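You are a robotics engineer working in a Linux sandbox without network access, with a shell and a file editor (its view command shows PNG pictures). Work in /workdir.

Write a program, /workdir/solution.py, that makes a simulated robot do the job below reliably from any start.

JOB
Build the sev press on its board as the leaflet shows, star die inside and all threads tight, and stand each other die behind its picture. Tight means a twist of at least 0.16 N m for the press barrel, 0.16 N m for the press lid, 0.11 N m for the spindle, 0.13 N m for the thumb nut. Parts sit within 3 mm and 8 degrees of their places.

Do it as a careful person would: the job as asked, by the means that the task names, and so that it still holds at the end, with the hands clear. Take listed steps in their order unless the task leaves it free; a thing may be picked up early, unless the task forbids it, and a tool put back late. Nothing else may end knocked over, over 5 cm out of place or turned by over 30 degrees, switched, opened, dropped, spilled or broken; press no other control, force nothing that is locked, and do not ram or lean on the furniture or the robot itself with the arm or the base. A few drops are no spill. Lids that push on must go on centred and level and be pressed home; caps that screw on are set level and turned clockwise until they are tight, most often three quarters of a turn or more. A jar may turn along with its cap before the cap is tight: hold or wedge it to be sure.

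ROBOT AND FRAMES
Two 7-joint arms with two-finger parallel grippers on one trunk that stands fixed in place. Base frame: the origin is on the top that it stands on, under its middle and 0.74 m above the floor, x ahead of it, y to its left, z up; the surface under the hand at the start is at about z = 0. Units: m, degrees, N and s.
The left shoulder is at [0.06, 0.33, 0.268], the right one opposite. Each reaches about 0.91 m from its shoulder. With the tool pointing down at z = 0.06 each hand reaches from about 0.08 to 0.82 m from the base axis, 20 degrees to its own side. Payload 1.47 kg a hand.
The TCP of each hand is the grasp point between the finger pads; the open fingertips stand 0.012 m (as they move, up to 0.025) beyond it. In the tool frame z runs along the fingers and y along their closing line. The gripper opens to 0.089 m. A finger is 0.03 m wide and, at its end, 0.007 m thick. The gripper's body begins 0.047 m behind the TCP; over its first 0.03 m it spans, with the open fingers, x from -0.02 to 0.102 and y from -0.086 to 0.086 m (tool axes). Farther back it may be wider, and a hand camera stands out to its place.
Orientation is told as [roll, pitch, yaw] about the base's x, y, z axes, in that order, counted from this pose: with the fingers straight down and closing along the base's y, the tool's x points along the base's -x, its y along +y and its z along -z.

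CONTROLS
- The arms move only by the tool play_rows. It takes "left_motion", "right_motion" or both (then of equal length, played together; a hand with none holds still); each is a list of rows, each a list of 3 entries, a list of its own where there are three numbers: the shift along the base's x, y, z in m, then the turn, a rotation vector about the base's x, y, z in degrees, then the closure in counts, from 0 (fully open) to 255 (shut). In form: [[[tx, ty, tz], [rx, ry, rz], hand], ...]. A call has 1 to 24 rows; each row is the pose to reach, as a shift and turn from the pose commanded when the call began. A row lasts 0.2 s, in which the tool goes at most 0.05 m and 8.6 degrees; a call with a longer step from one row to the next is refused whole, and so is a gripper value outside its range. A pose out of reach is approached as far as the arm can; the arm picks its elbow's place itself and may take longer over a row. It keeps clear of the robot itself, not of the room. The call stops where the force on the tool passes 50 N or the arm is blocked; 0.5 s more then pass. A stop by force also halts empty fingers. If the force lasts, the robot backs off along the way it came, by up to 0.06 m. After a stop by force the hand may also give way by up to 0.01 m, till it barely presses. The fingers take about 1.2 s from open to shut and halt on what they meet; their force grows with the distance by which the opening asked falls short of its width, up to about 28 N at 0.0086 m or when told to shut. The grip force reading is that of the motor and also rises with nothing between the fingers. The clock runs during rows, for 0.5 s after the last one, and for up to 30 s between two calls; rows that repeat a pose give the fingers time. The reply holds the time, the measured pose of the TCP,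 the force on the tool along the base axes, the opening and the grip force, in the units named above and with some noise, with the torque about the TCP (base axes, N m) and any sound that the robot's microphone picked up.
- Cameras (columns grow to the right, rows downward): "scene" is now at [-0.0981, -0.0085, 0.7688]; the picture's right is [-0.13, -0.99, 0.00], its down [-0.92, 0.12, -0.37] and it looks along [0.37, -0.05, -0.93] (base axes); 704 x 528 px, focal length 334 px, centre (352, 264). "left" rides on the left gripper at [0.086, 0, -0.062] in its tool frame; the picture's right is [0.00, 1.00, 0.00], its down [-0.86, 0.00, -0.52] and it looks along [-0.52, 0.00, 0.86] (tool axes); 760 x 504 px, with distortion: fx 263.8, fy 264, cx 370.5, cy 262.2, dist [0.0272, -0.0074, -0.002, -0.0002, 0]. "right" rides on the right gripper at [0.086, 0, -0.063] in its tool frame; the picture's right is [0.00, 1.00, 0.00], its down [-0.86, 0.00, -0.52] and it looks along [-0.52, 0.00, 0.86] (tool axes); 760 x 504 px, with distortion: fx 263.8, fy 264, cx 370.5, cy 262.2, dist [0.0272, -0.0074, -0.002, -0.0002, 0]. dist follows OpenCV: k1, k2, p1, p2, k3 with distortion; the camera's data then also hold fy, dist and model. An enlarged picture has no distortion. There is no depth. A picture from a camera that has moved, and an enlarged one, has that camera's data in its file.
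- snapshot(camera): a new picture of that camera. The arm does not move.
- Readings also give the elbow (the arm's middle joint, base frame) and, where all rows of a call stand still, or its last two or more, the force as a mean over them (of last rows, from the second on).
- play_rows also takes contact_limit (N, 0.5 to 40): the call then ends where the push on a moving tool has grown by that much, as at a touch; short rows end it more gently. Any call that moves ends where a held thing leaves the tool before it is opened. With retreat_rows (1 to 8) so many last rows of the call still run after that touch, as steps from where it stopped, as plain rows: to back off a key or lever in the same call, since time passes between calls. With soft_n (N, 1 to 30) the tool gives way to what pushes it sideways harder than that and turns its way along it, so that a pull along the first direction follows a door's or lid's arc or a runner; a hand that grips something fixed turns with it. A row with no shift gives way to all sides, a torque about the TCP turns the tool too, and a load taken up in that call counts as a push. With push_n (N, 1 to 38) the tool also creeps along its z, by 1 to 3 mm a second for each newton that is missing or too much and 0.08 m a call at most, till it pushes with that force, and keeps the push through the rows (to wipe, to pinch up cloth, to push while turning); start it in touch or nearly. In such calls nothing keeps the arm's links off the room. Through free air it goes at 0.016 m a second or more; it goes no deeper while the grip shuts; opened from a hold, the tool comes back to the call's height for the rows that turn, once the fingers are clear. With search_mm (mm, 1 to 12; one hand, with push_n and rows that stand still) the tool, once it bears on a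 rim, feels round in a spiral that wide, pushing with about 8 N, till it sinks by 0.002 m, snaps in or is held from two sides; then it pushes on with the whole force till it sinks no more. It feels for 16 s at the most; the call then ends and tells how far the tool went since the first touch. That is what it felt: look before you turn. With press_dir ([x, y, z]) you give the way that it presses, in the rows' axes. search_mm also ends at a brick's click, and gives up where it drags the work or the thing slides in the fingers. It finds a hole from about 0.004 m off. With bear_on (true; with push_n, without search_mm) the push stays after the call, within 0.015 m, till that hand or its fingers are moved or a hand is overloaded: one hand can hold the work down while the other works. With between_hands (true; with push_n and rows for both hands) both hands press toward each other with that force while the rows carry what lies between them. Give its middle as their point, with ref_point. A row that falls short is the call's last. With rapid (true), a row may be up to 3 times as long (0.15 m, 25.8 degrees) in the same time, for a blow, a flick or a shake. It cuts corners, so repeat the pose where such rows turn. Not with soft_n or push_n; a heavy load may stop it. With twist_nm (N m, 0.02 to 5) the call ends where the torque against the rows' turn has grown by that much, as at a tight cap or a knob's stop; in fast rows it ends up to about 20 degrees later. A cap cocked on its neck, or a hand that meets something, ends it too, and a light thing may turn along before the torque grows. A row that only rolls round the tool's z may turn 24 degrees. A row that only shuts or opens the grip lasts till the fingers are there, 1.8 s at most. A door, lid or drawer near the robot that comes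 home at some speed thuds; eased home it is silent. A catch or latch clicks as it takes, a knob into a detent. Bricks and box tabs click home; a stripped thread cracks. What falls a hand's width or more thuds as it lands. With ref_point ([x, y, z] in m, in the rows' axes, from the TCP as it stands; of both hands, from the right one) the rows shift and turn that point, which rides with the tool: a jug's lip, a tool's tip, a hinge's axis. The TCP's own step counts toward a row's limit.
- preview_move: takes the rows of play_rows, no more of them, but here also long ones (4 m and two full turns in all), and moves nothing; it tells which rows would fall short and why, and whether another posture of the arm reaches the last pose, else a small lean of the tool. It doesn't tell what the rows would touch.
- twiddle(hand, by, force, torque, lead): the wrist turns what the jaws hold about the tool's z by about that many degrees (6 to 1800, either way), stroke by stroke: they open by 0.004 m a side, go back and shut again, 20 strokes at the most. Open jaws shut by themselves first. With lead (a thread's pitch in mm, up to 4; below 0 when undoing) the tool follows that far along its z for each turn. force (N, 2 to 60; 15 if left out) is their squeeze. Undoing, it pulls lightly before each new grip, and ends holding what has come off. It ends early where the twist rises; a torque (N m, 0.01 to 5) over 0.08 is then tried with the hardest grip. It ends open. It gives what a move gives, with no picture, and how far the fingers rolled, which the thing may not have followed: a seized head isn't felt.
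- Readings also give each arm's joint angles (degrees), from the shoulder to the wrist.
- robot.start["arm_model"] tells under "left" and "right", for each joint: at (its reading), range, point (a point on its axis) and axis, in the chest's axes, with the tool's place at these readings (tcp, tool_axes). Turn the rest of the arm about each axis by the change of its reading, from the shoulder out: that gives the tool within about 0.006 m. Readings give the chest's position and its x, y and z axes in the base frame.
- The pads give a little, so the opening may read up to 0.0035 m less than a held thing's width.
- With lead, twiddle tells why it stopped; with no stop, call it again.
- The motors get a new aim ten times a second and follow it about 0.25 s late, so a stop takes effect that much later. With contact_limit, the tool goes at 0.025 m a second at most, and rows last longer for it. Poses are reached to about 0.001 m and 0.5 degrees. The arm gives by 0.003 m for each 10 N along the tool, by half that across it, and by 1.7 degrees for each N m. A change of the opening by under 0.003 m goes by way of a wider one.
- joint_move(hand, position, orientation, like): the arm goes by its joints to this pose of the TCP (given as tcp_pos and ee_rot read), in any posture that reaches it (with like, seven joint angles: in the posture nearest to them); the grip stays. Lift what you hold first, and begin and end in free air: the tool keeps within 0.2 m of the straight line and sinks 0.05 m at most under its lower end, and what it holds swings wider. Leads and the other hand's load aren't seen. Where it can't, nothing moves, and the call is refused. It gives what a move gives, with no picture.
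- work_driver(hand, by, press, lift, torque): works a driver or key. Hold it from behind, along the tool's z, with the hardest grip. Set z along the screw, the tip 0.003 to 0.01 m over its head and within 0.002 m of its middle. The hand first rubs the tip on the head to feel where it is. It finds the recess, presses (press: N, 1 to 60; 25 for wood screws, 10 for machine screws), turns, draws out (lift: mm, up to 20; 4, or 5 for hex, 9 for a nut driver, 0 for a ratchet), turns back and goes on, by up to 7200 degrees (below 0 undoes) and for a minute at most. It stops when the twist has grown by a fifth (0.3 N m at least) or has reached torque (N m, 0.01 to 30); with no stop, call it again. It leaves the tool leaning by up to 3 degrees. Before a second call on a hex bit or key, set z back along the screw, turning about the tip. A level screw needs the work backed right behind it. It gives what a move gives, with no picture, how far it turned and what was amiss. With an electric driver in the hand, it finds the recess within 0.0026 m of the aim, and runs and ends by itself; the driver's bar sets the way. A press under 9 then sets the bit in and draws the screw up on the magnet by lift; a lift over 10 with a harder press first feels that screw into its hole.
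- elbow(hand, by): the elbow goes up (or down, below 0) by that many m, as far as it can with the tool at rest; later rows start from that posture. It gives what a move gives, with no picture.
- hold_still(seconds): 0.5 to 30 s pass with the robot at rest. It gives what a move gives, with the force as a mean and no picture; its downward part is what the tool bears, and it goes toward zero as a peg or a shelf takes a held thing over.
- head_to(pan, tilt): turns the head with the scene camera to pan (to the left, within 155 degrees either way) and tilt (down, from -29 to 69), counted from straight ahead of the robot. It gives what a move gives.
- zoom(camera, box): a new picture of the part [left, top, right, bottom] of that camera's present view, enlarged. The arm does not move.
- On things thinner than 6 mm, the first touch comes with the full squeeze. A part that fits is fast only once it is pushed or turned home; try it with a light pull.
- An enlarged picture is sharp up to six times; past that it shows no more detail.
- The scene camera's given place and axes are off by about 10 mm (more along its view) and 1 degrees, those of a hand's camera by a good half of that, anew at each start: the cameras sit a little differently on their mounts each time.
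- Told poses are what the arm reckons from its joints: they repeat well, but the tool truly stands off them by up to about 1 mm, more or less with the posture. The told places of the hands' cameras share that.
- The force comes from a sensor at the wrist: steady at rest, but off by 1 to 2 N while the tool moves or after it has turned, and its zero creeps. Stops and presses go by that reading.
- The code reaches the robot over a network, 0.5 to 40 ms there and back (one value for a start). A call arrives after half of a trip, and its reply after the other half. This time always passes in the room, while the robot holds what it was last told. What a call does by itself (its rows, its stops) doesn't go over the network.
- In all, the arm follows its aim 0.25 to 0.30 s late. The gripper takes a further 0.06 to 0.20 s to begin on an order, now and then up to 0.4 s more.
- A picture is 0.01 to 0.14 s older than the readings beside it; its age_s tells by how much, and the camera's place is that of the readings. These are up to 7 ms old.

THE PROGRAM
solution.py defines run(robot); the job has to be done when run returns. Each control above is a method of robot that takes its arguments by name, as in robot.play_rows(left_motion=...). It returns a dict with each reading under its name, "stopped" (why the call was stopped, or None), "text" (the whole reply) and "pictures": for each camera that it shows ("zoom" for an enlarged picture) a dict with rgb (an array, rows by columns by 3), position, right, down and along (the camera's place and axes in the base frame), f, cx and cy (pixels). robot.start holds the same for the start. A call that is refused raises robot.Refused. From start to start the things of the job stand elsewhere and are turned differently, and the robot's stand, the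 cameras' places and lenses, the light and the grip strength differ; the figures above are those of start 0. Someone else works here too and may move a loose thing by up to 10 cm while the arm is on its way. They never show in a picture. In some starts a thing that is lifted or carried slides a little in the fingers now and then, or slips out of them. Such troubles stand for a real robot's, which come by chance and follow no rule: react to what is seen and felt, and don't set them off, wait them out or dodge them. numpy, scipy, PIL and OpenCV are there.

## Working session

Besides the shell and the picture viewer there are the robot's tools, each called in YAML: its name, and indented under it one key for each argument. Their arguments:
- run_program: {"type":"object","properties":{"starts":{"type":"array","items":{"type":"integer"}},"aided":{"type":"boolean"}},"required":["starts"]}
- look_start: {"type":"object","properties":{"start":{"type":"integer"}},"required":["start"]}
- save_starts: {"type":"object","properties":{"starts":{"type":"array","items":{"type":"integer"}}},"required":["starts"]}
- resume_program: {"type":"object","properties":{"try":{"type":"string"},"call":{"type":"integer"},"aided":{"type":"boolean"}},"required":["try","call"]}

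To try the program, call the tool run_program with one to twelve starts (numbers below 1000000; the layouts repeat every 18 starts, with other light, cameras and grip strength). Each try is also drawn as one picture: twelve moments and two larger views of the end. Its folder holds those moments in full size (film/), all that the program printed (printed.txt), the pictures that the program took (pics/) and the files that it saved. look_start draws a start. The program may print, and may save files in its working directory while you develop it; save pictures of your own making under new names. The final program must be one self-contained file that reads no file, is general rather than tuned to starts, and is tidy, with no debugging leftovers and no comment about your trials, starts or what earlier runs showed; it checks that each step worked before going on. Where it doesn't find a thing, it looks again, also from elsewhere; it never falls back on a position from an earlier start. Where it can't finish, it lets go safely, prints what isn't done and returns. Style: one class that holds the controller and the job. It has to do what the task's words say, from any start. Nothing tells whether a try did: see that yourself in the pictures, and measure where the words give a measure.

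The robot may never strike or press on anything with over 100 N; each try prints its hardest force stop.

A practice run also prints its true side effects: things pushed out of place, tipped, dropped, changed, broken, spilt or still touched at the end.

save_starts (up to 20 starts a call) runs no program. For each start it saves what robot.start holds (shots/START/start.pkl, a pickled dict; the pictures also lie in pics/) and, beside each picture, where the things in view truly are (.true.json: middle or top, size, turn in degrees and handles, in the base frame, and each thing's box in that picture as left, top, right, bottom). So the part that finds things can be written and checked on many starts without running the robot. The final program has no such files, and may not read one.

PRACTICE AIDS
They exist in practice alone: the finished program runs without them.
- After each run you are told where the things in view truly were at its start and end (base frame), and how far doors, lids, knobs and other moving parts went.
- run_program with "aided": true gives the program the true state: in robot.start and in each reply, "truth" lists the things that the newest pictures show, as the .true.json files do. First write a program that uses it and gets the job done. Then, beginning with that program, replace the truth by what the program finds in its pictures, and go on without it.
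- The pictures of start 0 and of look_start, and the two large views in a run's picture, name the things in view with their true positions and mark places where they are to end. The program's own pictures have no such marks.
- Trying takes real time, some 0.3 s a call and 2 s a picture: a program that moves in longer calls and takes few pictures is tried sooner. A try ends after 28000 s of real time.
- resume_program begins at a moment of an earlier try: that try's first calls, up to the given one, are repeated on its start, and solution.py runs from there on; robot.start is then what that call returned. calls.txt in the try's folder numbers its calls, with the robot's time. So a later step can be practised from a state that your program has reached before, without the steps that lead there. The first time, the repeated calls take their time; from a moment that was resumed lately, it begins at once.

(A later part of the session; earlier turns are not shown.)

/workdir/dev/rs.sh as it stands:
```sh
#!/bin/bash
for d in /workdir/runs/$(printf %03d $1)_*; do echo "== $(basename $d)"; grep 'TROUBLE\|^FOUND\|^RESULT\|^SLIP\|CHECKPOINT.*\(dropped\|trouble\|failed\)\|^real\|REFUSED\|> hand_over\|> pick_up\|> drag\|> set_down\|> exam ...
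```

run_program:
  starts: [66,67,68,69,70,71,72,73,74,75,76,77]
  aided: true

```text
start 66: the program ran to its end; ended at 1484 s after 717 calls; force stops 0; side effects: none; picture: runs/042_start66/film.png
truly, at the start (base frame, m): press board middle [0.339, -0.027, 0.012], turned -89.0 degrees; die ring middle [0.188, -0.083, 0.01], turned -88.0 degrees; fine die middle [0.432, -0.258, 0.029], turned -89.0 degrees; coarse die middle [0.312, -0.259, 0.029], turned -89.0 degrees; ribbon die middle [0.492, -0.258, 0.029], turned -89.0 degrees; three hole die middle [0.372, -0.259, 0.029], turned -89.0 degrees; star die middle [0.328, -0.359, 0.026], turned -105.0 degrees; piston middle [0.485, -0.097, 0.037], turned -37.0 degrees; cross handle middle [0.391, 0.195, 0.008], turned -112.0 degrees; press barrel middle [0.483, 0.143, 0.048], turned -7.0 degrees; press lid middle [0.159, 0.197, 0.014], turned 123.0 degrees; spindle middle [0.406, -0.38, 0.062], turned -105.0 degrees; thumb nut middle [0.273, 0.392, 0.01], turned -100.0 degrees; die holder middle [0.402, -0.259, 0.009], turned -89.0 degrees; parts holder middle [0.367, -0.37, 0.02], turned -105.0 degrees; sev press leaflet middle [0.658, -0.026, 0.133], turned -93.0 degrees
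truly, at the end (base frame, m): press board middle [0.338, -0.027, 0.012], turned -89.0 degrees; die ring middle [0.337, 0.038, 0.026], turned -31.0 degrees; fine die middle [0.379, -0.051, 0.036], turned -89.0 degrees; coarse die middle [0.381, -0.118, 0.036], turned -89.0 degrees; ribbon die middle [0.321, -0.053, 0.035], turned -89.0 degrees; three hole die middle [0.324, -0.12, 0.036], turned -89.0 degrees; piston middle [0.337, 0.038, 0.059], turned -1.0 degrees; cross handle middle [0.337, 0.038, 0.182], turned 109.0 degrees; press barrel middle [0.337, 0.038, 0.07], turned 87.0 degrees; press lid middle [0.337, 0.038, 0.12], turned -162.0 degrees; spindle middle [0.337, 0.038, 0.147], turned 112.0 degrees; thumb nut middle [0.337, 0.038, 0.196], turned -23.0 degrees; parts holder middle [0.366, -0.37, 0.02], turned -105.0 degrees; die holder middle [0.401, -0.259, 0.009], turned -90.0 degrees

start 67: the program ran to its end; ended at 1023 s after 678 calls; force stops 0; side effects: none; picture: runs/042_start67/film.png
truly, at the start (base frame, m): press board middle [0.299, -0.092, 0.012], turned -95.0 degrees; die ring middle [0.152, 0.213, 0.01], turned -25.0 degrees; fine die middle [0.324, -0.297, 0.029], turned -93.0 degrees; coarse die middle [0.204, -0.29, 0.029], turned -93.0 degrees; ribbon die middle [0.384, -0.301, 0.029], turned -93.0 degrees; three hole die middle [0.264, -0.294, 0.029], turned -93.0 degrees; star die middle [0.308, -0.429, 0.026], turned -82.0 degrees; piston middle [0.307, 0.245, 0.037], turned 142.0 degrees; cross handle middle [0.584, 0.229, 0.008], turned 155.0 degrees; press barrel middle [0.451, -0.093, 0.048], turned 123.0 degrees; press lid middle [0.275, 0.13, 0.014], turned 136.0 degrees; spindle middle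 [0.387, -0.417, 0.062], turned -82.0 degrees; thumb nut middle [0.466, 0.024, 0.01], turned 22.0 degrees; parts holder middle [0.347, -0.423, 0.02], turned -82.0 degrees; die holder middle [0.294, -0.296, 0.009], turned -93.0 degrees; sev press leaflet middle [0.617, -0.112, 0.133], turned -95.0 degrees
truly, at the end (base frame, m): press board middle [0.3, -0.099, 0.012], turned -95.0 degrees; die ring middle [0.305, -0.034, 0.026], turned -35.0 degrees; fine die middle [0.337, -0.127, 0.036], turned -95.0 degrees; coarse die middle [0.332, -0.194, 0.036], turned -95.0 degrees; ribbon die middle [0.281, -0.122, 0.036], turned -95.0 degrees; three hole die middle [0.275, -0.189, 0.035], turned 85.0 degrees; star die middle [0.303, -0.036, 0.028], turned 78.0 degrees; piston middle [0.307, 0.245, 0.037], turned 142.0 degrees; cross handle middle [0.584, 0.229, 0.008], turned 155.0 degrees; press barrel middle [0.451, -0.093, 0.048], turned 123.0 degrees; press lid middle [0.275, 0.13, 0.014], turned 136.0 degrees; spindle middle [0.388, -0.417, 0.062], turned -82.0 degrees; thumb nut middle [0.466, 0.024, 0.01], turned 22.0 degrees; parts holder middle [0.348, -0.423, 0.02], turned -82.0 degrees; die holder middle [0.295, -0.3, 0.009], turned -93.0 degrees

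start 68: the program ran to its end; ended at 744 s after 417 calls; force stops 0; side effects: none; picture: runs/042_start68/film.png
truly, at the start (base frame, m): press board middle [0.323, -0.063, 0.012], turned 8.0 degrees; die ring middle [0.406, 0.126, 0.01], turned -8.0 degrees; fine die middle [0.277, -0.206, 0.029], turned -93.0 degrees; coarse die middle [0.157, -0.199, 0.029], turned -93.0 degrees; ribbon die middle [0.337, -0.21, 0.029], turned -93.0 degrees; three hole die middle [0.217, -0.203, 0.029], turned -93.0 degrees; star die middle [0.366, -0.371, 0.026], turned -79.0 degrees; piston middle [0.176, 0.165, 0.037], turned -43.0 degrees; cross handle middle [0.28, 0.109, 0.008], turned 89.0 degrees; press barrel middle [0.281, 0.386, 0.048], turned -96.0 degrees; press lid middle [0.396, 0.247, 0.014], turned -158.0 degrees; spindle middle [0.444, -0.355, 0.062], turned -79.0 degrees; thumb nut middle [0.485, 0.11, 0.01], turned 135.0 degrees; parts holder middle [0.405, -0.363, 0.02], turned -79.0 degrees; die holder middle [0.247, -0.205, 0.009], turned -93.0 degrees; sev press leaflet middle [0.652, -0.098, 0.133], turned -91.0 degrees
truly, at the end (base frame, m): press board middle [0.316, -0.06, 0.012], turned 7.0 degrees; die ring middle [0.251, -0.068, 0.026], turned -55.0 degrees; fine die middle [0.336, -0.017, 0.036], turned -172.0 degrees; coarse die middle [0.401, -0.008, 0.036], turned 7.0 degrees; ribbon die middle [0.343, -0.074, 0.036], turned -172.0 degrees; three hole die middle [0.409, -0.066, 0.036], turned 7.0 degrees; piston middle [0.176, 0.165, 0.037], turned -43.0 degrees; cross handle middle [0.28, 0.109, 0.008], turned 89.0 degrees; press barrel middle [0.251, -0.068, 0.07], turned -93.0 degrees; press lid middle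 [0.396, 0.247, 0.014], turned -158.0 degrees; spindle middle [0.444, -0.355, 0.062], turned -79.0 degrees; thumb nut middle [0.485, 0.11, 0.01], turned 135.0 degrees; parts holder middle [0.405, -0.363, 0.02], turned -79.0 degrees; die holder middle [0.247, -0.205, 0.009], turned -93.0 degrees

start 69: the program ran to its end; ended at 1361 s after 675 calls; force stops 0; side effects: none; picture: runs/042_start69/film.png
truly, at the start (base frame, m): press board middle [0.328, 0.104, 0.012], turned -91.0 degrees; die ring middle [0.367, 0.528, 0.01], turned -133.0 degrees; fine die middle [0.32, -0.097, 0.029], turned -75.0 degrees; coarse die middle [0.204, -0.128, 0.029], turned -75.0 degrees; ribbon die middle [0.378, -0.082, 0.029], turned -75.0 degrees; three hole die middle [0.262, -0.113, 0.029], turned -75.0 degrees; star die middle [0.334, -0.281, 0.026], turned -86.0 degrees; piston middle [0.454, 0.213, 0.037], turned -16.0 degrees; cross handle middle [0.495, 0.436, 0.008], turned -169.0 degrees; press barrel middle [0.266, 0.323, 0.048], turned 93.0 degrees; press lid middle [0.388, 0.308, 0.014], turned -172.0 degrees; spindle middle [0.414, -0.276, 0.062], turned -86.0 degrees; thumb nut middle [0.181, 0.173, 0.01], turned 11.0 degrees; sev press leaflet middle [0.653, 0.112, 0.133], turned -85.0 degrees; die holder middle [0.291, -0.105, 0.009], turned -75.0 degrees; parts holder middle [0.374, -0.278, 0.02], turned -86.0 degrees
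truly, at the end (base frame, m): press board middle [0.328, 0.104, 0.012], turned -91.0 degrees; die ring middle [0.329, 0.169, 0.026], turned 146.0 degrees; fine die middle [0.368, 0.079, 0.036], turned -91.0 degrees; coarse die middle [0.367, 0.012, 0.036], turned 89.0 degrees; ribbon die middle [0.31, 0.079, 0.036], turned -91.0 degrees; three hole die middle [0.309, 0.013, 0.036], turned -91.0 degrees; piston middle [0.329, 0.169, 0.059], turned -21.0 degrees; cross handle middle [0.329, 0.17, 0.182], turned 72.0 degrees; press barrel middle [0.329, 0.169, 0.07], turned 79.0 degrees; press lid middle [0.329, 0.169, 0.12], turned -73.0 degrees; spindle middle [0.329, 0.169, 0.147], turned 72.0 degrees; thumb nut middle [0.329, 0.169, 0.196], turned 38.0 degrees; parts holder middle [0.374, -0.278, 0.02], turned -86.0 degrees

start 70: the program ran to its end; ended at 609 s after 666 calls; force stops 0; side effects: none; picture: runs/042_start70/film.png
truly, at the start (base frame, m): press board middle [0.326, -0.118, 0.012], turned -79.0 degrees; die ring middle [0.316, 0.297, 0.01], turned -145.0 degrees; fine die middle [0.393, -0.339, 0.029], turned -81.0 degrees; coarse die middle [0.275, -0.359, 0.029], turned -81.0 degrees; ribbon die middle [0.452, -0.329, 0.029], turned -81.0 degrees; three hole die middle [0.334, -0.349, 0.029], turned -81.0 degrees; star die middle [0.232, -0.48, 0.026], turned -100.0 degrees; piston middle [0.307, 0.171, 0.037], turned -3.0 degrees; cross handle middle [0.472, 0.075, 0.008], turned -74.0 degrees; press barrel middle [0.155, 0.192, 0.048], turned -82.0 degrees; press lid middle [0.158, 0.072, 0.014], turned 159.0 degrees; spindle middle [0.311, -0.494, 0.062], turned -100.0 degrees; thumb nut middle [0.326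, 0.082, 0.01], turned -68.0 degrees; parts holder middle [0.271, -0.487, 0.02], turned -100.0 degrees; die holder middle [0.364, -0.344, 0.009], turned -81.0 degrees; sev press leaflet middle [0.617, -0.226, 0.133], turned -83.0 degrees
truly, at the end (base frame, m): press board middle [0.326, -0.118, 0.012], turned -79.0 degrees; die ring middle [0.314, -0.055, 0.026], turned 160.0 degrees; fine die middle [0.37, -0.136, 0.035], turned -79.0 degrees; coarse die middle [0.383, -0.202, 0.035], turned -79.0 degrees; ribbon die middle [0.314, -0.146, 0.035], turned 100.0 degrees; three hole die middle [0.327, -0.212, 0.035], turned -80.0 degrees; star die middle [0.314, -0.055, 0.021], turned 73.0 degrees; piston middle [0.307, 0.171, 0.037], turned -3.0 degrees; cross handle middle [0.472, 0.075, 0.008], turned -74.0 degrees; press barrel middle [0.27, 0.32, 0.048], turned -12.0 degrees; press lid middle [0.158, 0.072, 0.014], turned 159.0 degrees; spindle middle [0.311, -0.494, 0.062], turned -100.0 degrees; thumb nut middle [0.326, 0.082, 0.01], turned -68.0 degrees; parts holder middle [0.271, -0.487, 0.02], turned -100.0 degrees; die holder middle [0.363, -0.344, 0.009], turned -81.0 degrees; sev press leaflet middle [0.617, -0.226, 0.133], turned -83.0 degrees

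start 71: the program ran to its end; ended at 386 s after 423 calls; force stops 0; side effects: none; picture: runs/042_start71/film.png
truly, at the start (base frame, m): press board middle [0.236, 0.018, 0.012], turned -92.0 degrees; die ring middle [0.002, 0.126, 0.01], turned -170.0 degrees; fine die middle [0.306, -0.185, 0.029], turned -84.0 degrees; coarse die middle [0.186, -0.197, 0.029], turned -84.0 degrees; ribbon die middle [0.366, -0.18, 0.029], turned -84.0 degrees; three hole die middle [0.246, -0.191, 0.029], turned -84.0 degrees; star die middle [0.322, -0.34, 0.026], turned -77.0 degrees; piston middle [0.354, -0.019, 0.037], turned -68.0 degrees; cross handle middle [0.376, 0.156, 0.008], turned -45.0 degrees; press barrel middle [0.365, 0.361, 0.048], turned 110.0 degrees; press lid middle [0.174, 0.251, 0.014], turned 12.0 degrees; spindle middle [0.4, -0.322, 0.062], turned -77.0 degrees; thumb nut middle [0.234, 0.347, 0.01], turned 113.0 degrees; sev press leaflet middle [0.571, -0.01, 0.133], turned -90.0 degrees; die holder middle [0.276, -0.188, 0.009], turned -84.0 degrees; parts holder middle [0.361, -0.331, 0.02], turned -77.0 degrees
truly, at the end (base frame, m): press board middle [0.233, 0.019, 0.012], turned -92.0 degrees; die ring middle [0.002, 0.126, 0.01], turned -170.0 degrees; fine die middle [0.272, -0.007, 0.035], turned -92.0 degrees; coarse die middle [0.27, -0.074, 0.035], turned -92.0 degrees; ribbon die middle [0.215, -0.005, 0.035], turned -92.0 degrees; three hole die middle [0.213, -0.072, 0.035], turned 88.0 degrees; star die middle [0.322, -0.34, 0.026], turned -77.0 degrees; piston middle [0.354, -0.019, 0.037], turned -68.0 degrees; cross handle middle [0.376, 0.156, 0.008], turned -45.0 degrees; press barrel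 middle [0.365, 0.361, 0.048], turned 110.0 degrees; die holder middle [0.276, -0.188, 0.009], turned -84.0 degrees

start 72: the program ran to its end; ended at 1535 s after 878 calls; force stops 0; side effects: none; picture: runs/042_start72/film.png
truly, at the start (base frame, m): press board middle [0.193, -0.095, 0.012], turned -89.0 degrees; die ring middle [0.334, 0.004, 0.01], turned -114.0 degrees; fine die middle [0.301, -0.31, 0.029], turned -90.0 degrees; coarse die middle [0.181, -0.31, 0.029], turned -90.0 degrees; ribbon die middle [0.361, -0.311, 0.029], turned -90.0 degrees; three hole die middle [0.241, -0.31, 0.029], turned -90.0 degrees; piston middle [0.417, 0.103, 0.037], turned 88.0 degrees; cross handle middle [0.134, 0.084, 0.008], turned 19.0 degrees; press barrel middle [0.285, 0.353, 0.048], turned 51.0 degrees; press lid middle [0.037, 0.183, 0.014], turned 149.0 degrees; spindle middle [0.34, -0.449, 0.062], turned -81.0 degrees; thumb nut middle [0.258, 0.127, 0.01], turned -106.0 degrees; parts holder middle [0.301, -0.455, 0.02], turned -81.0 degrees; sev press leaflet middle [0.524, -0.153, 0.133], turned -93.0 degrees; die holder middle [0.271, -0.31, 0.009], turned -90.0 degrees
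truly, at the end (base frame, m): press board middle [0.193, -0.096, 0.012], turned -89.0 degrees; die ring middle [0.192, -0.031, 0.026], turned -151.0 degrees; fine die middle [0.234, -0.121, 0.035], turned 92.0 degrees; coarse die middle [0.236, -0.187, 0.036], turned -89.0 degrees; ribbon die middle [0.177, -0.121, 0.036], turned -89.0 degrees; three hole die middle [0.179, -0.188, 0.036], turned -89.0 degrees; piston middle [0.192, -0.031, 0.059], turned 96.0 degrees; cross handle middle [0.191, -0.031, 0.182], turned 59.0 degrees; press barrel middle [0.192, -0.031, 0.07], turned 35.0 degrees; press lid middle [0.192, -0.031, 0.119], turned -67.0 degrees; spindle middle [0.192, -0.031, 0.146], turned 149.0 degrees; thumb nut middle [0.192, -0.031, 0.196], turned 32.0 degrees; parts holder middle [0.302, -0.456, 0.02], turned -81.0 degrees; die holder middle [0.301, -0.304, 0.009], turned -89.0 degrees; sev press leaflet middle [0.524, -0.153, 0.133], turned -93.0 degrees

start 73: the program ran to its end; ended at 1338 s after 653 calls; force stops 0; side effects: none; picture: runs/042_start73/film.png
truly, at the start (base frame, m): press board middle [0.297, 0.061, 0.012], turned -95.0 degrees; die ring middle [0.325, 0.349, 0.01], turned -49.0 degrees; fine die middle [0.346, -0.154, 0.029], turned -101.0 degrees; coarse die middle [0.228, -0.131, 0.029], turned -101.0 degrees; ribbon die middle [0.405, -0.165, 0.029], turned -101.0 degrees; three hole die middle [0.287, -0.142, 0.029], turned -101.0 degrees; star die middle [0.289, -0.321, 0.026], turned -67.0 degrees; piston middle [0.301, 0.254, 0.037], turned -69.0 degrees; cross handle middle [0.462, 0.169, 0.008], turned 51.0 degrees; press barrel middle [0.143, 0.224, 0.048], turned -127.0 degrees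; press lid middle [0.289, 0.523, 0.014], turned -83.0 degrees; spindle middle [0.363, -0.29, 0.062], turned -67.0 degrees; thumb nut middle [0.507, 0.418, 0.01], turned -147.0 degrees; die holder middle [0.316, -0.148, 0.009], turned -101.0 degrees; sev press leaflet middle [0.641, 0.106, 0.133], turned -93.0 degrees; parts holder middle [0.326, -0.305, 0.02], turned -67.0 degrees
truly, at the end (base frame, m): press board middle [0.297, 0.06, 0.012], turned -95.0 degrees; die ring middle [0.302, 0.125, 0.026], turned -98.0 degrees; fine die middle [0.334, 0.031, 0.036], turned -95.0 degrees; coarse die middle [0.329, -0.035, 0.036], turned 85.0 degrees; ribbon die middle [0.278, 0.036, 0.036], turned -95.0 degrees; three hole die middle [0.272, -0.03, 0.036], turned -95.0 degrees; piston middle [0.303, 0.124, 0.059], turned -65.0 degrees; cross handle middle [0.302, 0.124, 0.182], turned -93.0 degrees; press barrel middle [0.302, 0.125, 0.07], turned -52.0 degrees; press lid middle [0.302, 0.125, 0.12], turned -3.0 degrees; spindle middle [0.302, 0.125, 0.147], turned 85.0 degrees; thumb nut middle [0.302, 0.125, 0.196], turned -77.0 degrees; parts holder middle [0.326, -0.305, 0.02], turned -67.0 degrees

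start 74: the program ran to its end; ended at 1250 s after 886 calls; force stops 0; side effects: none; picture: runs/042_start74/film.png
truly, at the start (base frame, m): press board middle [0.311, 0.012, 0.012], turned -112.0 degrees; die ring middle [0.298, 0.338, 0.01], turned -17.0 degrees; fine die middle [0.34, -0.215, 0.029], turned -66.0 degrees; coarse die middle [0.231, -0.264, 0.029], turned -66.0 degrees; ribbon die middle [0.395, -0.19, 0.029], turned -66.0 degrees; three hole die middle [0.286, -0.24, 0.029], turned -66.0 degrees; star die middle [0.26, -0.363, 0.026], turned -94.0 degrees; piston middle [0.147, 0.216, 0.037], turned 174.0 degrees; cross handle middle [0.324, 0.195, 0.008], turned 3.0 degrees; press barrel middle [0.487, 0.343, 0.048], turned 177.0 degrees; press lid middle [0.497, 0.04, 0.014], turned 83.0 degrees; spindle middle [0.34, -0.368, 0.062], turned -94.0 degrees; thumb nut middle [0.257, 0.253, 0.01], turned 160.0 degrees; die holder middle [0.313, -0.227, 0.009], turned -66.0 degrees; parts holder middle [0.3, -0.366, 0.02], turned -94.0 degrees; sev press leaflet middle [0.658, 0.003, 0.133], turned -94.0 degrees
truly, at the end (base frame, m): press board middle [0.317, 0.009, 0.012], turned -108.0 degrees; die ring middle [0.587, 0.314, 0.03], turned 90.0 degrees; fine die middle [0.347, -0.028, 0.035], turned -108.0 degrees; coarse die middle [0.326, -0.091, 0.035], turned -108.0 degrees; ribbon die middle [0.293, -0.009, 0.035], turned -108.0 degrees; three hole die middle [0.274, -0.074, 0.035], turned -108.0 degrees; piston middle [0.538, 0.314, 0.02], turned 115.0 degrees; cross handle middle [0.324, 0.194, 0.008], turned 3.0 degrees; press barrel middle [0.543, 0.314, 0.028], turned -41.0 degrees; press lid middle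 [0.497, 0.04, 0.014], turned 83.0 degrees; spindle middle [0.341, -0.369, 0.062], turned -93.0 degrees; thumb nut middle [0.257, 0.253, 0.01], turned 160.0 degrees; parts holder middle [0.301, -0.367, 0.02], turned -93.0 degrees; die holder middle [0.313, -0.227, 0.009], turned -66.0 degrees

start 75: the program ran to its end; ended at 1827 s after 956 calls; force stops 0; side effects: none; picture: runs/042_start75/film.png
truly, at the start (base frame, m): press board middle [0.35, -0.127, 0.012], turned -94.0 degrees; die ring middle [0.484, 0.241, 0.01], turned 98.0 degrees; fine die middle [0.302, -0.323, 0.029], turned -85.0 degrees; coarse die middle [0.183, -0.333, 0.029], turned -85.0 degrees; ribbon die middle [0.362, -0.318, 0.029], turned -85.0 degrees; three hole die middle [0.242, -0.328, 0.029], turned -85.0 degrees; star die middle [0.179, -0.473, 0.026], turned -82.0 degrees; piston middle [0.232, -0.103, 0.037], turned 9.0 degrees; cross handle middle [0.356, 0.159, 0.008], turned -88.0 degrees; press barrel middle [0.133, 0.091, 0.048], turned 77.0 degrees; press lid middle [0.225, 0.246, 0.014], turned 118.0 degrees; spindle middle [0.258, -0.463, 0.062], turned -82.0 degrees; thumb nut middle [0.253, 0.107, 0.01], turned -166.0 degrees; sev press leaflet middle [0.551, -0.12, 0.133], turned -94.0 degrees; parts holder middle [0.218, -0.468, 0.02], turned -82.0 degrees; die holder middle [0.272, -0.326, 0.009], turned -85.0 degrees
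truly, at the end (base frame, m): press board middle [0.349, -0.128, 0.012], turned -93.0 degrees; die ring middle [0.353, -0.064, 0.026], turned 84.0 degrees; fine die middle [0.388, -0.156, 0.036], turned 87.0 degrees; coarse die middle [0.384, -0.222, 0.036], turned -93.0 degrees; ribbon die middle [0.331, -0.152, 0.036], turned 87.0 degrees; three hole die middle [0.327, -0.22, 0.035], turned -93.0 degrees; cross handle middle [0.353, -0.063, 0.182], turned -91.0 degrees; press barrel middle [0.353, -0.064, 0.07], turned 130.0 degrees; press lid middle [0.353, -0.064, 0.12], turned 149.0 degrees; spindle middle [0.353, -0.064, 0.147], turned 88.0 degrees; thumb nut middle [0.353, -0.064, 0.196], turned 34.0 degrees; parts holder middle [0.218, -0.468, 0.02], turned -82.0 degrees; die holder middle [0.302, -0.327, 0.009], turned -85.0 degrees

start 76: the program ran to its end; ended at 1322 s after 665 calls; force stops 0; side effects: none; picture: runs/042_start76/film.png
truly, at the start (base frame, m): press board middle [0.306, 0.065, 0.012], turned -97.0 degrees; die ring middle [0.448, 0.078, 0.01], turned -179.0 degrees; fine die middle [0.417, -0.139, 0.029], turned -97.0 degrees; coarse die middle [0.298, -0.125, 0.029], turned -97.0 degrees; ribbon die middle [0.477, -0.147, 0.029], turned -97.0 degrees; three hole die middle [0.358, -0.132, 0.029], turned -97.0 degrees; star die middle [0.294, -0.277, 0.026], turned -95.0 degrees; piston middle [0.371, 0.518, 0.037], turned -129.0 degrees; cross handle middle [0.422, 0.245, 0.008], turned 8.0 degrees; press barrel middle [0.268, 0.34, 0.048], turned 169.0 degrees; press lid middle [0.359, 0.343, 0.014], turned 128.0 degrees; spindle middle [0.373, -0.283, 0.062], turned -95.0 degrees; thumb nut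 middle [0.204, 0.335, 0.01], turned -54.0 degrees; die holder middle [0.388, -0.136, 0.009], turned -97.0 degrees; parts holder middle [0.333, -0.28, 0.02], turned -95.0 degrees; sev press leaflet middle [0.639, 0.177, 0.133], turned -94.0 degrees
truly, at the end (base frame, m): press board middle [0.305, 0.064, 0.012], turned -97.0 degrees; die ring middle [0.313, 0.128, 0.026], turned -159.0 degrees; fine die middle [0.342, 0.035, 0.035], turned -96.0 degrees; coarse die middle [0.334, -0.033, 0.036], turned -97.0 degrees; ribbon die middle [0.286, 0.041, 0.035], turned -97.0 degrees; three hole die middle [0.277, -0.025, 0.036], turned -97.0 degrees; star die middle [0.313, 0.128, 0.021], turned 168.0 degrees; piston middle [0.314, 0.128, 0.059], turned 148.0 degrees; cross handle middle [0.313, 0.128, 0.182], turned -82.0 degrees; press barrel middle [0.313, 0.128, 0.07], turned 146.0 degrees; press lid middle [0.313, 0.128, 0.12], turned 160.0 degrees; spindle middle [0.313, 0.128, 0.147], turned -173.0 degrees; thumb nut middle [0.313, 0.128, 0.196], turned 26.0 degrees; parts holder middle [0.333, -0.28, 0.02], turned -95.0 degrees

start 77: the program ran to its end; ended at 1714 s after 929 calls; force stops 0; side effects: none; picture: runs/042_start77/film.png
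truly, at the start (base frame, m): press board middle [0.365, -0.197, 0.012], turned -96.0 degrees; die ring middle [0.137, 0.146, 0.01], turned -53.0 degrees; fine die middle [0.383, -0.43, 0.029], turned -77.0 degrees; coarse die middle [0.266, -0.456, 0.029], turned -77.0 degrees; ribbon die middle [0.442, -0.416, 0.029], turned -77.0 degrees; three hole die middle [0.325, -0.443, 0.029], turned -77.0 degrees; star die middle [0.435, -0.569, 0.026], turned -91.0 degrees; piston middle [0.233, -0.121, 0.037], turned -57.0 degrees; cross handle middle [0.464, 0.046, 0.008], turned 161.0 degrees; press barrel middle [0.097, 0.016, 0.048], turned -48.0 degrees; press lid middle [0.323, 0.153, 0.014], turned 74.0 degrees; spindle middle [0.515, -0.57, 0.062], turned -91.0 degrees; thumb nut middle [0.22, -0.014, 0.01], turned 161.0 degrees; die holder middle [0.354, -0.436, 0.009], turned -77.0 degrees; sev press leaflet middle [0.646, -0.267, 0.133], turned -96.0 degrees; parts holder middle [0.475, -0.57, 0.02], turned -91.0 degrees
truly, at the end (base frame, m): press board middle [0.365, -0.198, 0.012], turned -96.0 degrees; die ring middle [0.373, -0.133, 0.026], turned -99.0 degrees; fine die middle [0.402, -0.228, 0.035], turned 85.0 degrees; coarse die middle [0.435, 0.176, 0.002], turned -3.0 degrees; ribbon die middle [0.346, -0.221, 0.035], turned 83.0 degrees; three hole die middle [0.339, -0.288, 0.035], turned 84.0 degrees; cross handle middle [0.373, -0.134, 0.182], turned 39.0 degrees; press barrel middle [0.373, -0.133, 0.07], turned -4.0 degrees; press lid middle [0.373, -0.133, 0.119], turned 106.0 degrees; spindle middle [0.373, -0.133, 0.146], turned -50.0 degrees; thumb nut middle [0.373, -0.133, 0.196], turned 72.0 degrees; header post middle [0.363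, 0.69, 0.099], turned -90.0 degrees; die holder middle [0.354, -0.436, 0.009], turned -78.0 degrees; header post middle [0.413, 0.69, 0.099], turned -90.0 degrees; parts holder middle [0.476, -0.568, 0.02], turned -90.0 degrees; organic garam masala box middle [0.218, 0.7, 0.055], turned -92.0 degrees
```

```bash
cd /workdir; dev/rs.sh 42 | cut -c1-420
```

```text
== 042_start66
SLIP ribbon die lift z114;slipped;114;ex;FOUND [-0.3 -0.3 -0.3] tilt 23 true 115 z12 ;pick;hand_over right;#153 joint_move REFUSED it found no way there; nothing moved
 SLIP barrel carry z171;slipped;279;ex;FOUND [ 0.2 -0.5 -0.3] tilt 88 true 90 z26 ;pick;set_down left;ex;FOUND [ 0.3 0.8 -0.5] tilt 0 true 0 z48 
 SLIP spindle carry z276;slipped;483;ex;FOUND [-0. 0.7 0.9] tilt 81 true 80 z19 ;pick;hand_over right
 SLIP cross handle seat z248;slipped;584;4 ex;FOUND [ 0.4 -1.1 1. ] tilt 0 true 0 z183 spindle;DONE;real 2905;
== 042_start67
SLIP three hole die carry z124;slipped;147;ex;FOUND [-1. -0.8 1.2] tilt 33 true 60 z15 ;pick;hand_over right;slipped;272;2 ex;FOUND [-0.9 0.4 -0.5] tilt 0 true 0 z20 ;pick;slipped;316;3 ex;FOUND [-0.9 -0.8 0. ] tilt 26 true 26 z29 ;ex;FOUND [-1.7 -0.4 -1.3] tilt 22 true 26 z29 ;ex;FOUND [-1.1 0.1 -0.1] tilt 18 true 25 z29 ;ex;FOUND [-0.7 -0.6 -0.1] tilt 24 true 25 z29 ;ex;FOUND [-1.1 -0.3 -0.4] tilt 23 true 25 z29 ;e
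== 042_start68
SLIP fine die carry z125;slipped;73;ex;FOUND [ 1.2 -0.1 -0.5] tilt 0 true 90 z26 ;pick;hand_over right
 SLIP barrel seat z146;TROUBLE barrel ("the press barrel doesn't go in");317;set_down left;ex;FOUND [-1.3 -0.8 -0.5] tilt 0 true 0 z60 ;TROUBLE barrel RuntimeError("the press barrel doesn't sit in its place");404;RuntimeError: the barrel doesn't sit in its place;406 failed;PRINT Stopped: the barrel doesn't sit in its place.;PRINT Not fitted: barrel, piston, press lid, spindle, cross handle, thumb nut.;real 1566;
== 042_start69
SLIP coarse die seat z129;slipped;99;ex;FOUND [-0.7 1.4 -0.5] tilt 0 true 90 z2 ;pick;hand_over left
 SLIP die ring lift z89;slipped;213;ex;FOUND [0.1 0.3 0. ] tilt 0 true 0 z10 
 SLIP lid carry z191;slipped;367;ex;FOUND [-0.7 1.1 -0.1] tilt 36 true 36 z29 ;pick;set_down left;ex;FOUND [-0.3 0.5 -0.1] tilt 0 true 0 z14 
 SLIP spindle seat z251;slipped;468;4 ex;FOUND [-0.6 -0.9 -1.3] tilt 83 true 85 z9 ;pick;hand_over left;DONE;real 2560;
== 042_start70
SLIP ribbon die lift z114;slipped;115;ex;FOUND [ 0.7 0.3 -0.5] tilt 0 true 90 z20 ;pick;hand_over right;slipped;141;ex;FOUND [-0. -0.2 -0.5] tilt 0 true 90 z2 ;pick;hand_over right
 SLIP barrel lift z144;slipped;325;ex;FOUND [-0. 0.9 -0.7] tilt 42 true 42 z52 ;pick;set_down left;ex;TROUBLE barrel ('the left arm fell short');473;ex;TROUBLE barrel ('the left arm fell short');490;ex;TROUBLE barrel ('the left arm fell short');507;ex;TROUBLE barrel ('the left arm fell short');524;ex;TROUBLE barrel ('the left arm fell short');541;ex;TROUBLE barrel ('the left arm fell short');558;ex;TROUBLE barrel ('t
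== 042_start71
SLIP three hole die seat z129;slipped;155;ex;FOUND [ 0.9 0.8 -0.5] tilt 0 true 90 z26 ;pick;hand_over left;TROUBLE die ring ('the right arm fell short');213;TROUBLE die ring ('the right arm fell short');230;TROUBLE die ring ('the right arm fell short');247;TROUBLE die ring ('the right arm fell short');264;TROUBLE die ring ('the right arm fell short');281;TROUBLE die ring ('the right arm fell short');298;TROUBLE die r
== 042_start72
SLIP fine die lift z114;slipped;88;ex;FOUND [-0.5 0.7 -0.5] tilt 0 true 90 z20 ;pick;hand_over right
 SLIP lid lift z84;slipped;388;ex;FOUND [-0.8 -0. -0.1] tilt 180 true 180 z14 ;pick;hand_over right
 SLIP spindle lift z151;slipped;602;ex;FOUND [-1.3 -0.3 -1.7] tilt 89 true 90 z17 ;pick;hand_over right
 SLIP cross handle lift z90;slipped;695;ex;FOUND [-0.7 -0.2 0.4] tilt 90 true 90 z11 ;pick;slipped;727;ex;FOUND [-0.4 0.1 0.6] tilt 88 true 90 z11 ;pick;set_down right;ex;FOUND [-1.2 -0.6 1. ] tilt 87 true 90 z11 ;pick;hand_over left;DONE;real 2870;
== 042_start73
SLIP coarse die lift z115;slipped;95;ex;FOUND [ 0.4 0.6 -0.1] tilt 25 true 116 z12 ;pick;hand_over right
 SLIP piston seat z229;slipped;337;ex;FOUND [-0.5 1. -1.4] tilt 0 true 0 z59 barrel
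 SLIP lid seat z166;slipped;385;ex;FOUND [-0.1 1. -0.3] tilt 22 true 22 z126 ;pick;set_down left;ex;FOUND [-0.7 0.3 -0.1] tilt 0 true 0 z14 
 SLIP cross handle carry z273;slipped;532;ex;FOUND [-0.5 0.7 1.9] tilt 88 true 90 z11 ;pick;hand_over left;DONE;real 2481;
== 042_start74
SLIP ribbon die carry z149;slipped;118;ex;FOUND [ 0.2 0.2 -0.5] tilt 0 true 90 z2 ;pick;hand_over left;TROUBLE star die ('the fingers missed the star die');235;ex;FOUND [-0.2 0.3 -0.5] tilt 0 true 0 z26 ;pick
 SLIP star die seat z106;slipped;280;ex;FOUND [ 0.3 -0.5 0.4] tilt 22 true 26 z29 ;ex;FOUND [ 0.7 -1.1 -0.5] tilt 0 true 0 z21 die ring
 SLIP barrel carry z171;slipped;368;ex;FOUND [ 0.1 -0.1 -0.4] tilt 89 true 90 z26 ;pick;set_down left;ex;FOUND [ 0.8 0.6 -0.5] tilt 0 true 0 z48 ;TROUBLE piston ("the piston doesn't sit in its place");505;13 ex;TROUBLE piston RuntimeError("can't find the piston");875;RuntimeError: can't find the piston;877 failed;PRINT Stopped: can't find the piston.;PRINT Not fitted: piston, lid, spindle, cross handle, thumb nut.;re
== 042_start75
SLIP three hole die carry z124;slipped;157;ex;FOUND [-0. -0.6 0.1] tilt 7 true 95 z23 ;pick;hand_over right
 SLIP star die lift z106;slipped;256;ex;FOUND [ 1. 0.3 -0.5] tilt 0 true 0 z26 parts holder
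 SLIP piston carry z200;slipped;370;4 ex;FOUND [ 0.8 -2.5 0.9] tilt 103 true 103 z15 ;pick;set_down right;ex;FOUND [ 0. -1.3 -1.1] tilt 0 true 0 z37 ;slipped;596;ex;FOUND [ 0.4 -0.9 -0.6] tilt 0 true 0 z8 
 SLIP thumb nut carry z280;slipped;660;4 ex;FOUND [-0.4 -0.6 -0.9] tilt 138 true 138 z13 ;pick;set_down left;#754 joint_move REFUSED it found no way there; nothing moved;#755 joint_move REFUSED it found no way there; nothing moved;#756 joint_move REFUSED it found no way there; nothing moved;#757 joint_move REFUSED it found no way there; nothing moved;slipped;765;3 ex;FOUND [ 0.7 -0.3 -0.2] tilt 180 true 180 z10 ;pick
== 042_start76
SLIP fine die carry z124;slipped;68;ex;FOUND [0.2 0.9 0.8] tilt 14 true 82 z25 ;pick;hand_over right;TROUBLE barrel ("the press barrel doesn't go in");298;set_down left;ex;FOUND [-1.6 0.7 -0.5] tilt 0 true 0 z60 
 SLIP piston seat z230;slipped;377;ex;FOUND [0.1 2.6 0.7] tilt 0 true 0 z59 barrel
 SLIP spindle carry z276;slipped;450;ex;FOUND [ 0.6 0.8 -0.6] tilt 75 true 74 z17 ;pick;hand_over right
 SLIP thumb nut seat z255;slipped;581;ex;FOUND [-0.9 1.1 -0.2] tilt 0 true 0 z10 ;DONE;real 2621;
== 042_start77
slipped;70;2 ex;FOUND [-0.5 0.3 -0.2] tilt 90 true 0 z49 ;pick
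 SLIP coarse die lift z115;slipped;141;ex;FOUND [-0.1 0.3 -0.5] tilt 0 true 90 z20 ;pick;hand_over right;slipped;167;2 ex;FOUND [-0.5 0.3 -0.5] tilt 0 true 90 z2 ;pick;hand_over right;slipped;213;ex;FOUND [-0.1 -0.7 -0.5] tilt 0 true 90 z2 ;pick;hand_over right;TROUBLE coarse die RuntimeError("can't reach the place of the coarse die");247;PRINT Going on without the coarse die: can't reach the place of the coarse die.
 SLIP die ring seat z109;slipped;334;ex;FOUND [-0.5 -0.6 -0.5] tilt 0 true 0 z26 board
 SLIP spindle lift z150;slipped;503;6 ex;FOUND [ 0.5 1. -1. ] tilt 84 true 85 z9 ;pick;hand_over right
 SLIP thumb nut seat z254;slipped;747;2 ex;FOUND [-1. -0.4 -0.1] tilt 87 true 88 z12 ;pick;set_down right;ex;TROUBLE thumb nut ('the right arm fell short');802;ex;TROUBLE thumb nut ('the right arm fell short');819;ex;TROUBLE thumb nut ('the right arm fell short');836;ex;TROUBLE thumb nut ('the right arm fell short');853;ex;FOUND [-0.4 0.1 -0.2] tilt 0 true 0 z10 ;PRINT Not fitted: coarse die.;real 2857;
```

```bash
cd /workdir; sed -n '/CHECKPOINT.*three hole die real/,$p' runs/042_start71/out.txt | grep -v "measure\|TRUTH" | cut -c1-290 | head -36
```

```text
CHECKPOINT 205 three hole die real 716
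> fit die ring
 > fetch die ring
  > take die ring
   > seize die ring [left right]
    > hover die ring [left right]
  #206 t336.7 play_ r2  p[213.1, -72.8, 103.7] r[0.2, -0.1, -92.5] F[0.13, -0.04, -0.32] Tz-0.01 w73.9/0.1 q[24, -26, 38, 160, 23, 44, -46]
  #208 t339.7 play_ r12  p[3.3, 127.1, 140.0] r[0.0, -0.1, -110.6] F[-0.3, 0.53, -0.18] Tz-0.02 w73.9/0.0 q[-12, -16, 107, 126, 20, 51, 13]
    < hover [right (0.0 0.0 29.8 y60.0 t-0.1,0.1)]
  #210 t342.5 play_ r8  p[2.8, 125.8, 45.4] r[0.0, -0.1, -110.6] F[0.15, 0.23, -0.32] Tz-0.02 w73.9/0.0 q[-37, -23, 134, 130, 27, 37, 8]
  #212 t344.2 play_ r5  p[2.5, 125.9, 40.3] r[0.0, -0.1, -110.6] F[-0.02, -0.1, -0.1] Tz-0.02 w73.9/0.0 q[-40, -23, 138, 130, 26, 36, 9]
    > close_in right die ring (0.0 0.0 29.8 y60.0 t-0.1,0.1) 59
  #213 t345.2 play_ r6 {'contact_limit': 6} p[2.6, 126.2, 36.5] r[0.0, -0.1, -110.6] F[0.1, 0.2, -0.3] Tz0.0 w73.9/0.1 q[-42, -22, 140, 130, 25, 35, 10] right hand out of reach, approached as far as the arm can: row 2 (row 2: the arm would meet the robot's body; short by 0.003 m and 0.0 de
TROUBLE die ring LookupError('the right arm fell short')

CHECKPOINT 213 trouble real 728
> let_go
  #216 t346.6 play_ r2  p[2.7, 126.1, 36.5] r[0.0, -0.1, -110.6] F[0.0, 0.08, -0.31] Tz0.0 w86.1/0.1 q[-42, -23, 140, 130, 25, 35, 10]
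  #217 t348.1 play_ r5  p[3.0, 125.9, 96.3] r[0.0, -0.1, -110.6] F[0.25, -0.13, -0.05] Tz0.01 w86.1/0.1 q[-36, -14, 132, 129, 15, 43, 17]
> fit die ring
 > fetch die ring
  > take die ring
   > seize die ring [left right]
    > hover die ring [left right]
  #218 preview right hand would fall short: row 1, 2 (row 1: the arm would meet the other arm; short by 0.036 m and 0.0 degrees; another posture 
  #219 preview right hand would fall short: row 1, 2 (row 1: the arm would meet the other arm; short by 0.036 m and 0.0 degrees; another posture 
  #220 preview right hand would fall short: row 1, 2 (row 1: the arm would meet the other arm; short by 0.036 m and 0.0 degrees; another posture 
  #221 preview right hand would fall short: row 1, 2 (row 1: the arm would meet the other arm; short by 0.036 m and 0.0 degrees; another posture 
  #222 preview right hand would fall short: row 2 (row 2: the arm would meet the other arm; short by 0.185 m and 0.0 degrees; another posture of 
  #223 preview right hand would fall short: row 2 (row 2: the arm would meet the other arm; short by 0.185 m and 0.0 degrees; another posture of 
  #224 preview right hand would fall short: row 2 (row 2: the arm would meet the other arm; short by 0.185 m and 0.0 degrees; another posture of 
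  #225 preview right hand would fall short: row 2 (row 2: the arm would meet the other arm; short by 0.188 m and 0.0 degrees; another posture of 
  #226 preview right hand would fall short: row 2 (row 2: the arm would meet the other arm; short by 0.186 m and 0.0 degrees; another posture of 
  #227 preview right hand would fall short: row 2 (row 2: the arm would meet the other arm; short by 0.186 m and 0.0 degrees; another posture of 
  #228 preview right hand would fall short: row 2 (row 2: the arm would meet the other arm; short by 0.186 m and 0.0 degrees; another posture of 
  #229 preview right hand would fall short: row 2 (row 2: the arm would meet the other arm; short by 0.178 m and 0.0 degrees; another posture of 
```

```bash
cd /workdir; awk '/#45[0-9] |#46[0-9] |#47[0-9] |#48[0-9] /' runs/042_start70/out.txt | cut -c1-260 | sed -n 8,30p; echo; awk '/#79[0-9] |#80[0-9] /' runs/042_start77/out.txt | cut -c1-260 | head -14
```

```text
  #460 t560.7 play_ l11  p[325.8, 320.0, 93.3] r[-0.1, -40.3, 179.8] F[0.02, 0.05, 0.34] Tz-0.01 w62.8/0.1 q[139, -57, -119, 110, 148, -85, -140]
  #461 preview left hand would fall short: row 2 (row 2: joint 5, 6 at its end (1 is at the shoulder); short by 0.106 m and 0.0 degrees; another 
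  #462 preview left hand would fall short: row 2 (row 2: joint 5, 6 at its end (1 is at the shoulder); short by 0.106 m and 0.0 degrees; another 
  #463 preview left hand would fall short: row 2 (row 2: joint 5, 6 at its end (1 is at the shoulder); short by 0.106 m and 0.0 degrees; another 
  #464 preview left hand would fall short: row 2 (row 2: joint 5, 6 at its end (1 is at the shoulder); short by 0.106 m and 0.0 degrees; another 
  #465 preview left hand would fall short: row 2 (row 2: joint 5, 6 at its end (1 is at the shoulder); short by 0.106 m and 0.0 degrees; another 
  #466 preview left hand would fall short: row 2 (row 2: joint 5, 6 at its end (1 is at the shoulder); short by 0.106 m and 0.0 degrees; another 
  #467 preview left hand would fall short: row 2 (row 2: joint 5, 6 at its end (1 is at the shoulder); short by 0.106 m and 0.0 degrees; another 
  #468 preview left hand would fall short: row 2 (row 2: joint 5, 6 at its end (1 is at the shoulder); short by 0.106 m and 0.0 degrees; another 
  #469 preview left hand would fall short: row 2 (row 2: joint 5, 6 at its end (1 is at the shoulder); short by 0.106 m and 0.0 degrees; another 
  #470 preview left hand would fall short: row 2 (row 2: joint 5, 6 at its end (1 is at the shoulder); short by 0.106 m and 0.0 degrees; another 
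  #471 preview left hand would fall short: row 2 (row 2: joint 5, 6 at its end (1 is at the shoulder); short by 0.106 m and 0.0 degrees; another 
  #472 preview left hand would fall short: row 2 (row 2: joint 5, 6 at its end (1 is at the shoulder); short by 0.106 m and 0.0 degrees; another 
  #473 t563.9 play_ l6  p[325.0, 319.8, 244.7] r[-0.3, -39.6, 179.7] F[0.1, 0.1, 0.1] Tz0.01 w62.8/0.1 q[161, -24, -153, 104, 175, -95, -170] left hand out of reach, approached as far as the arm can: row 4 (row 4: joint 5, 6 at its end (1 is at the shoulder); 
  #476 t565.4 play_ l2  p[325.0, 319.9, 244.6] r[-0.3, -39.7, 179.7] F[0.06, 0.02, 0.11] Tz0.01 w74.8/0.1 q[161, -24, -153, 104, 175, -95, -170]
  #477 t566.1 play_ l5  p[326.2, 319.7, 247.1] r[-0.2, -39.1, -179.9] F[0.1, -0.2, 0.1] Tz-0.02 w74.8/0.1 q[160, -23, -153, 104, 175, -95, -169] left hand out of reach, approached as far as the arm can: row 1 (row 1: joint 5, 6 at its end (1 is at the shoulder
  #478 preview left hand would fall short: row 1 (row 1: joint 5, 6 at its end (1 is at the shoulder); short by 0.103 m and 0.0 degrees; another 
  #479 preview left hand would fall short: row 1 (row 1: joint 5, 6 at its end (1 is at the shoulder); short by 0.103 m and 0.0 degrees; another 
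  #480 preview left hand would fall short: row 1 (row 1: joint 5, 6 at its end (1 is at the shoulder); short by 0.103 m and 0.0 degrees; another 
  #481 preview left hand would fall short: row 1 (row 1: joint 5, 6 at its end (1 is at the shoulder); short by 0.103 m and 0.0 degrees; another 
  #482 preview left hand would fall short: row 1 (row 1: joint 5, 6 at its end (1 is at the shoulder); short by 0.103 m and 0.0 degrees; another 
  #483 preview left hand would fall short: row 1 (row 1: joint 5, 6 at its end (1 is at the shoulder); short by 0.103 m and 0.0 degrees; another 
  #484 preview left hand would fall short: row 1 (row 1: joint 5, 6 at its end (1 is at the shoulder); short by 0.103 m and 0.0 degrees; another 

  #790 preview right hand would fall short: row 2 (row 2: joint 6, 7 at its end (1 is at the shoulder); short by 0.034 m and 0.0 degrees; another
  #791 preview right hand would fall short: row 2 (row 2: joint 6, 7 at its end (1 is at the shoulder); short by 0.034 m and 0.0 degrees; another
  #792 preview right hand would fall short: row 2 (row 2: joint 6, 7 at its end (1 is at the shoulder); short by 0.034 m and 0.0 degrees; another
  #793 preview right hand would fall short: row 2 (row 2: joint 6, 7 at its end (1 is at the shoulder); short by 0.034 m and 0.0 degrees; another
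  #794 preview right hand would fall short: row 2 (row 2: joint 6, 7 at its end (1 is at the shoulder); short by 0.034 m and 0.0 degrees; another
  #795 preview right hand would fall short: row 2 (row 2: joint 6, 7 at its end (1 is at the shoulder); short by 0.034 m and 0.0 degrees; another
  #796 preview right hand would fall short: row 2 (row 2: joint 6, 7 at its end (1 is at the shoulder); short by 0.034 m and 0.0 degrees; another
  #797 preview right hand would fall short: row 2 (row 2: joint 6, 7 at its end (1 is at the shoulder); short by 0.034 m and 0.0 degrees; another
  #798 preview right hand would fall short: row 2 (row 2: joint 6, 7 at its end (1 is at the shoulder); short by 0.03 m and 0.0 degrees; another 
  #799 preview right hand would fall short: row 2 (row 2: joint 6, 7 at its end (1 is at the shoulder); short by 0.03 m and 0.0 degrees; another 
  #800 preview right hand would fall short: row 2 (row 2: joint 6, 7 at its end (1 is at the shoulder); short by 0.03 m and 0.0 degrees; another 
  #801 preview right hand would fall short: row 2 (row 2: joint 6, 7 at its end (1 is at the shoulder); short by 0.03 m and 0.0 degrees; another 
  #802 t1444.4 play_ r6  p[333.9, -573.1, 320.0] r[-0.1, -14.8, 134.9] F[0.0, 0.1, -0.2] Tz0.0 w36.4/0.1 q[-24, 22, -26, 80, -172, -95, 175] right hand out of reach, approached as far as the arm can: row 6 (row 6: joint 6, 7 at its end (1 is at the shoulder); 
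  #805 t1445.7 play_ r2  p[333.9, -573.1, 319.9] r[-0.1, -14.8, 134.9] F[-0.01, 0.29, -0.16] Tz-0.01 w48.5/0.1 q[-24, 22, -26, 80, -172, -95, 175]
```

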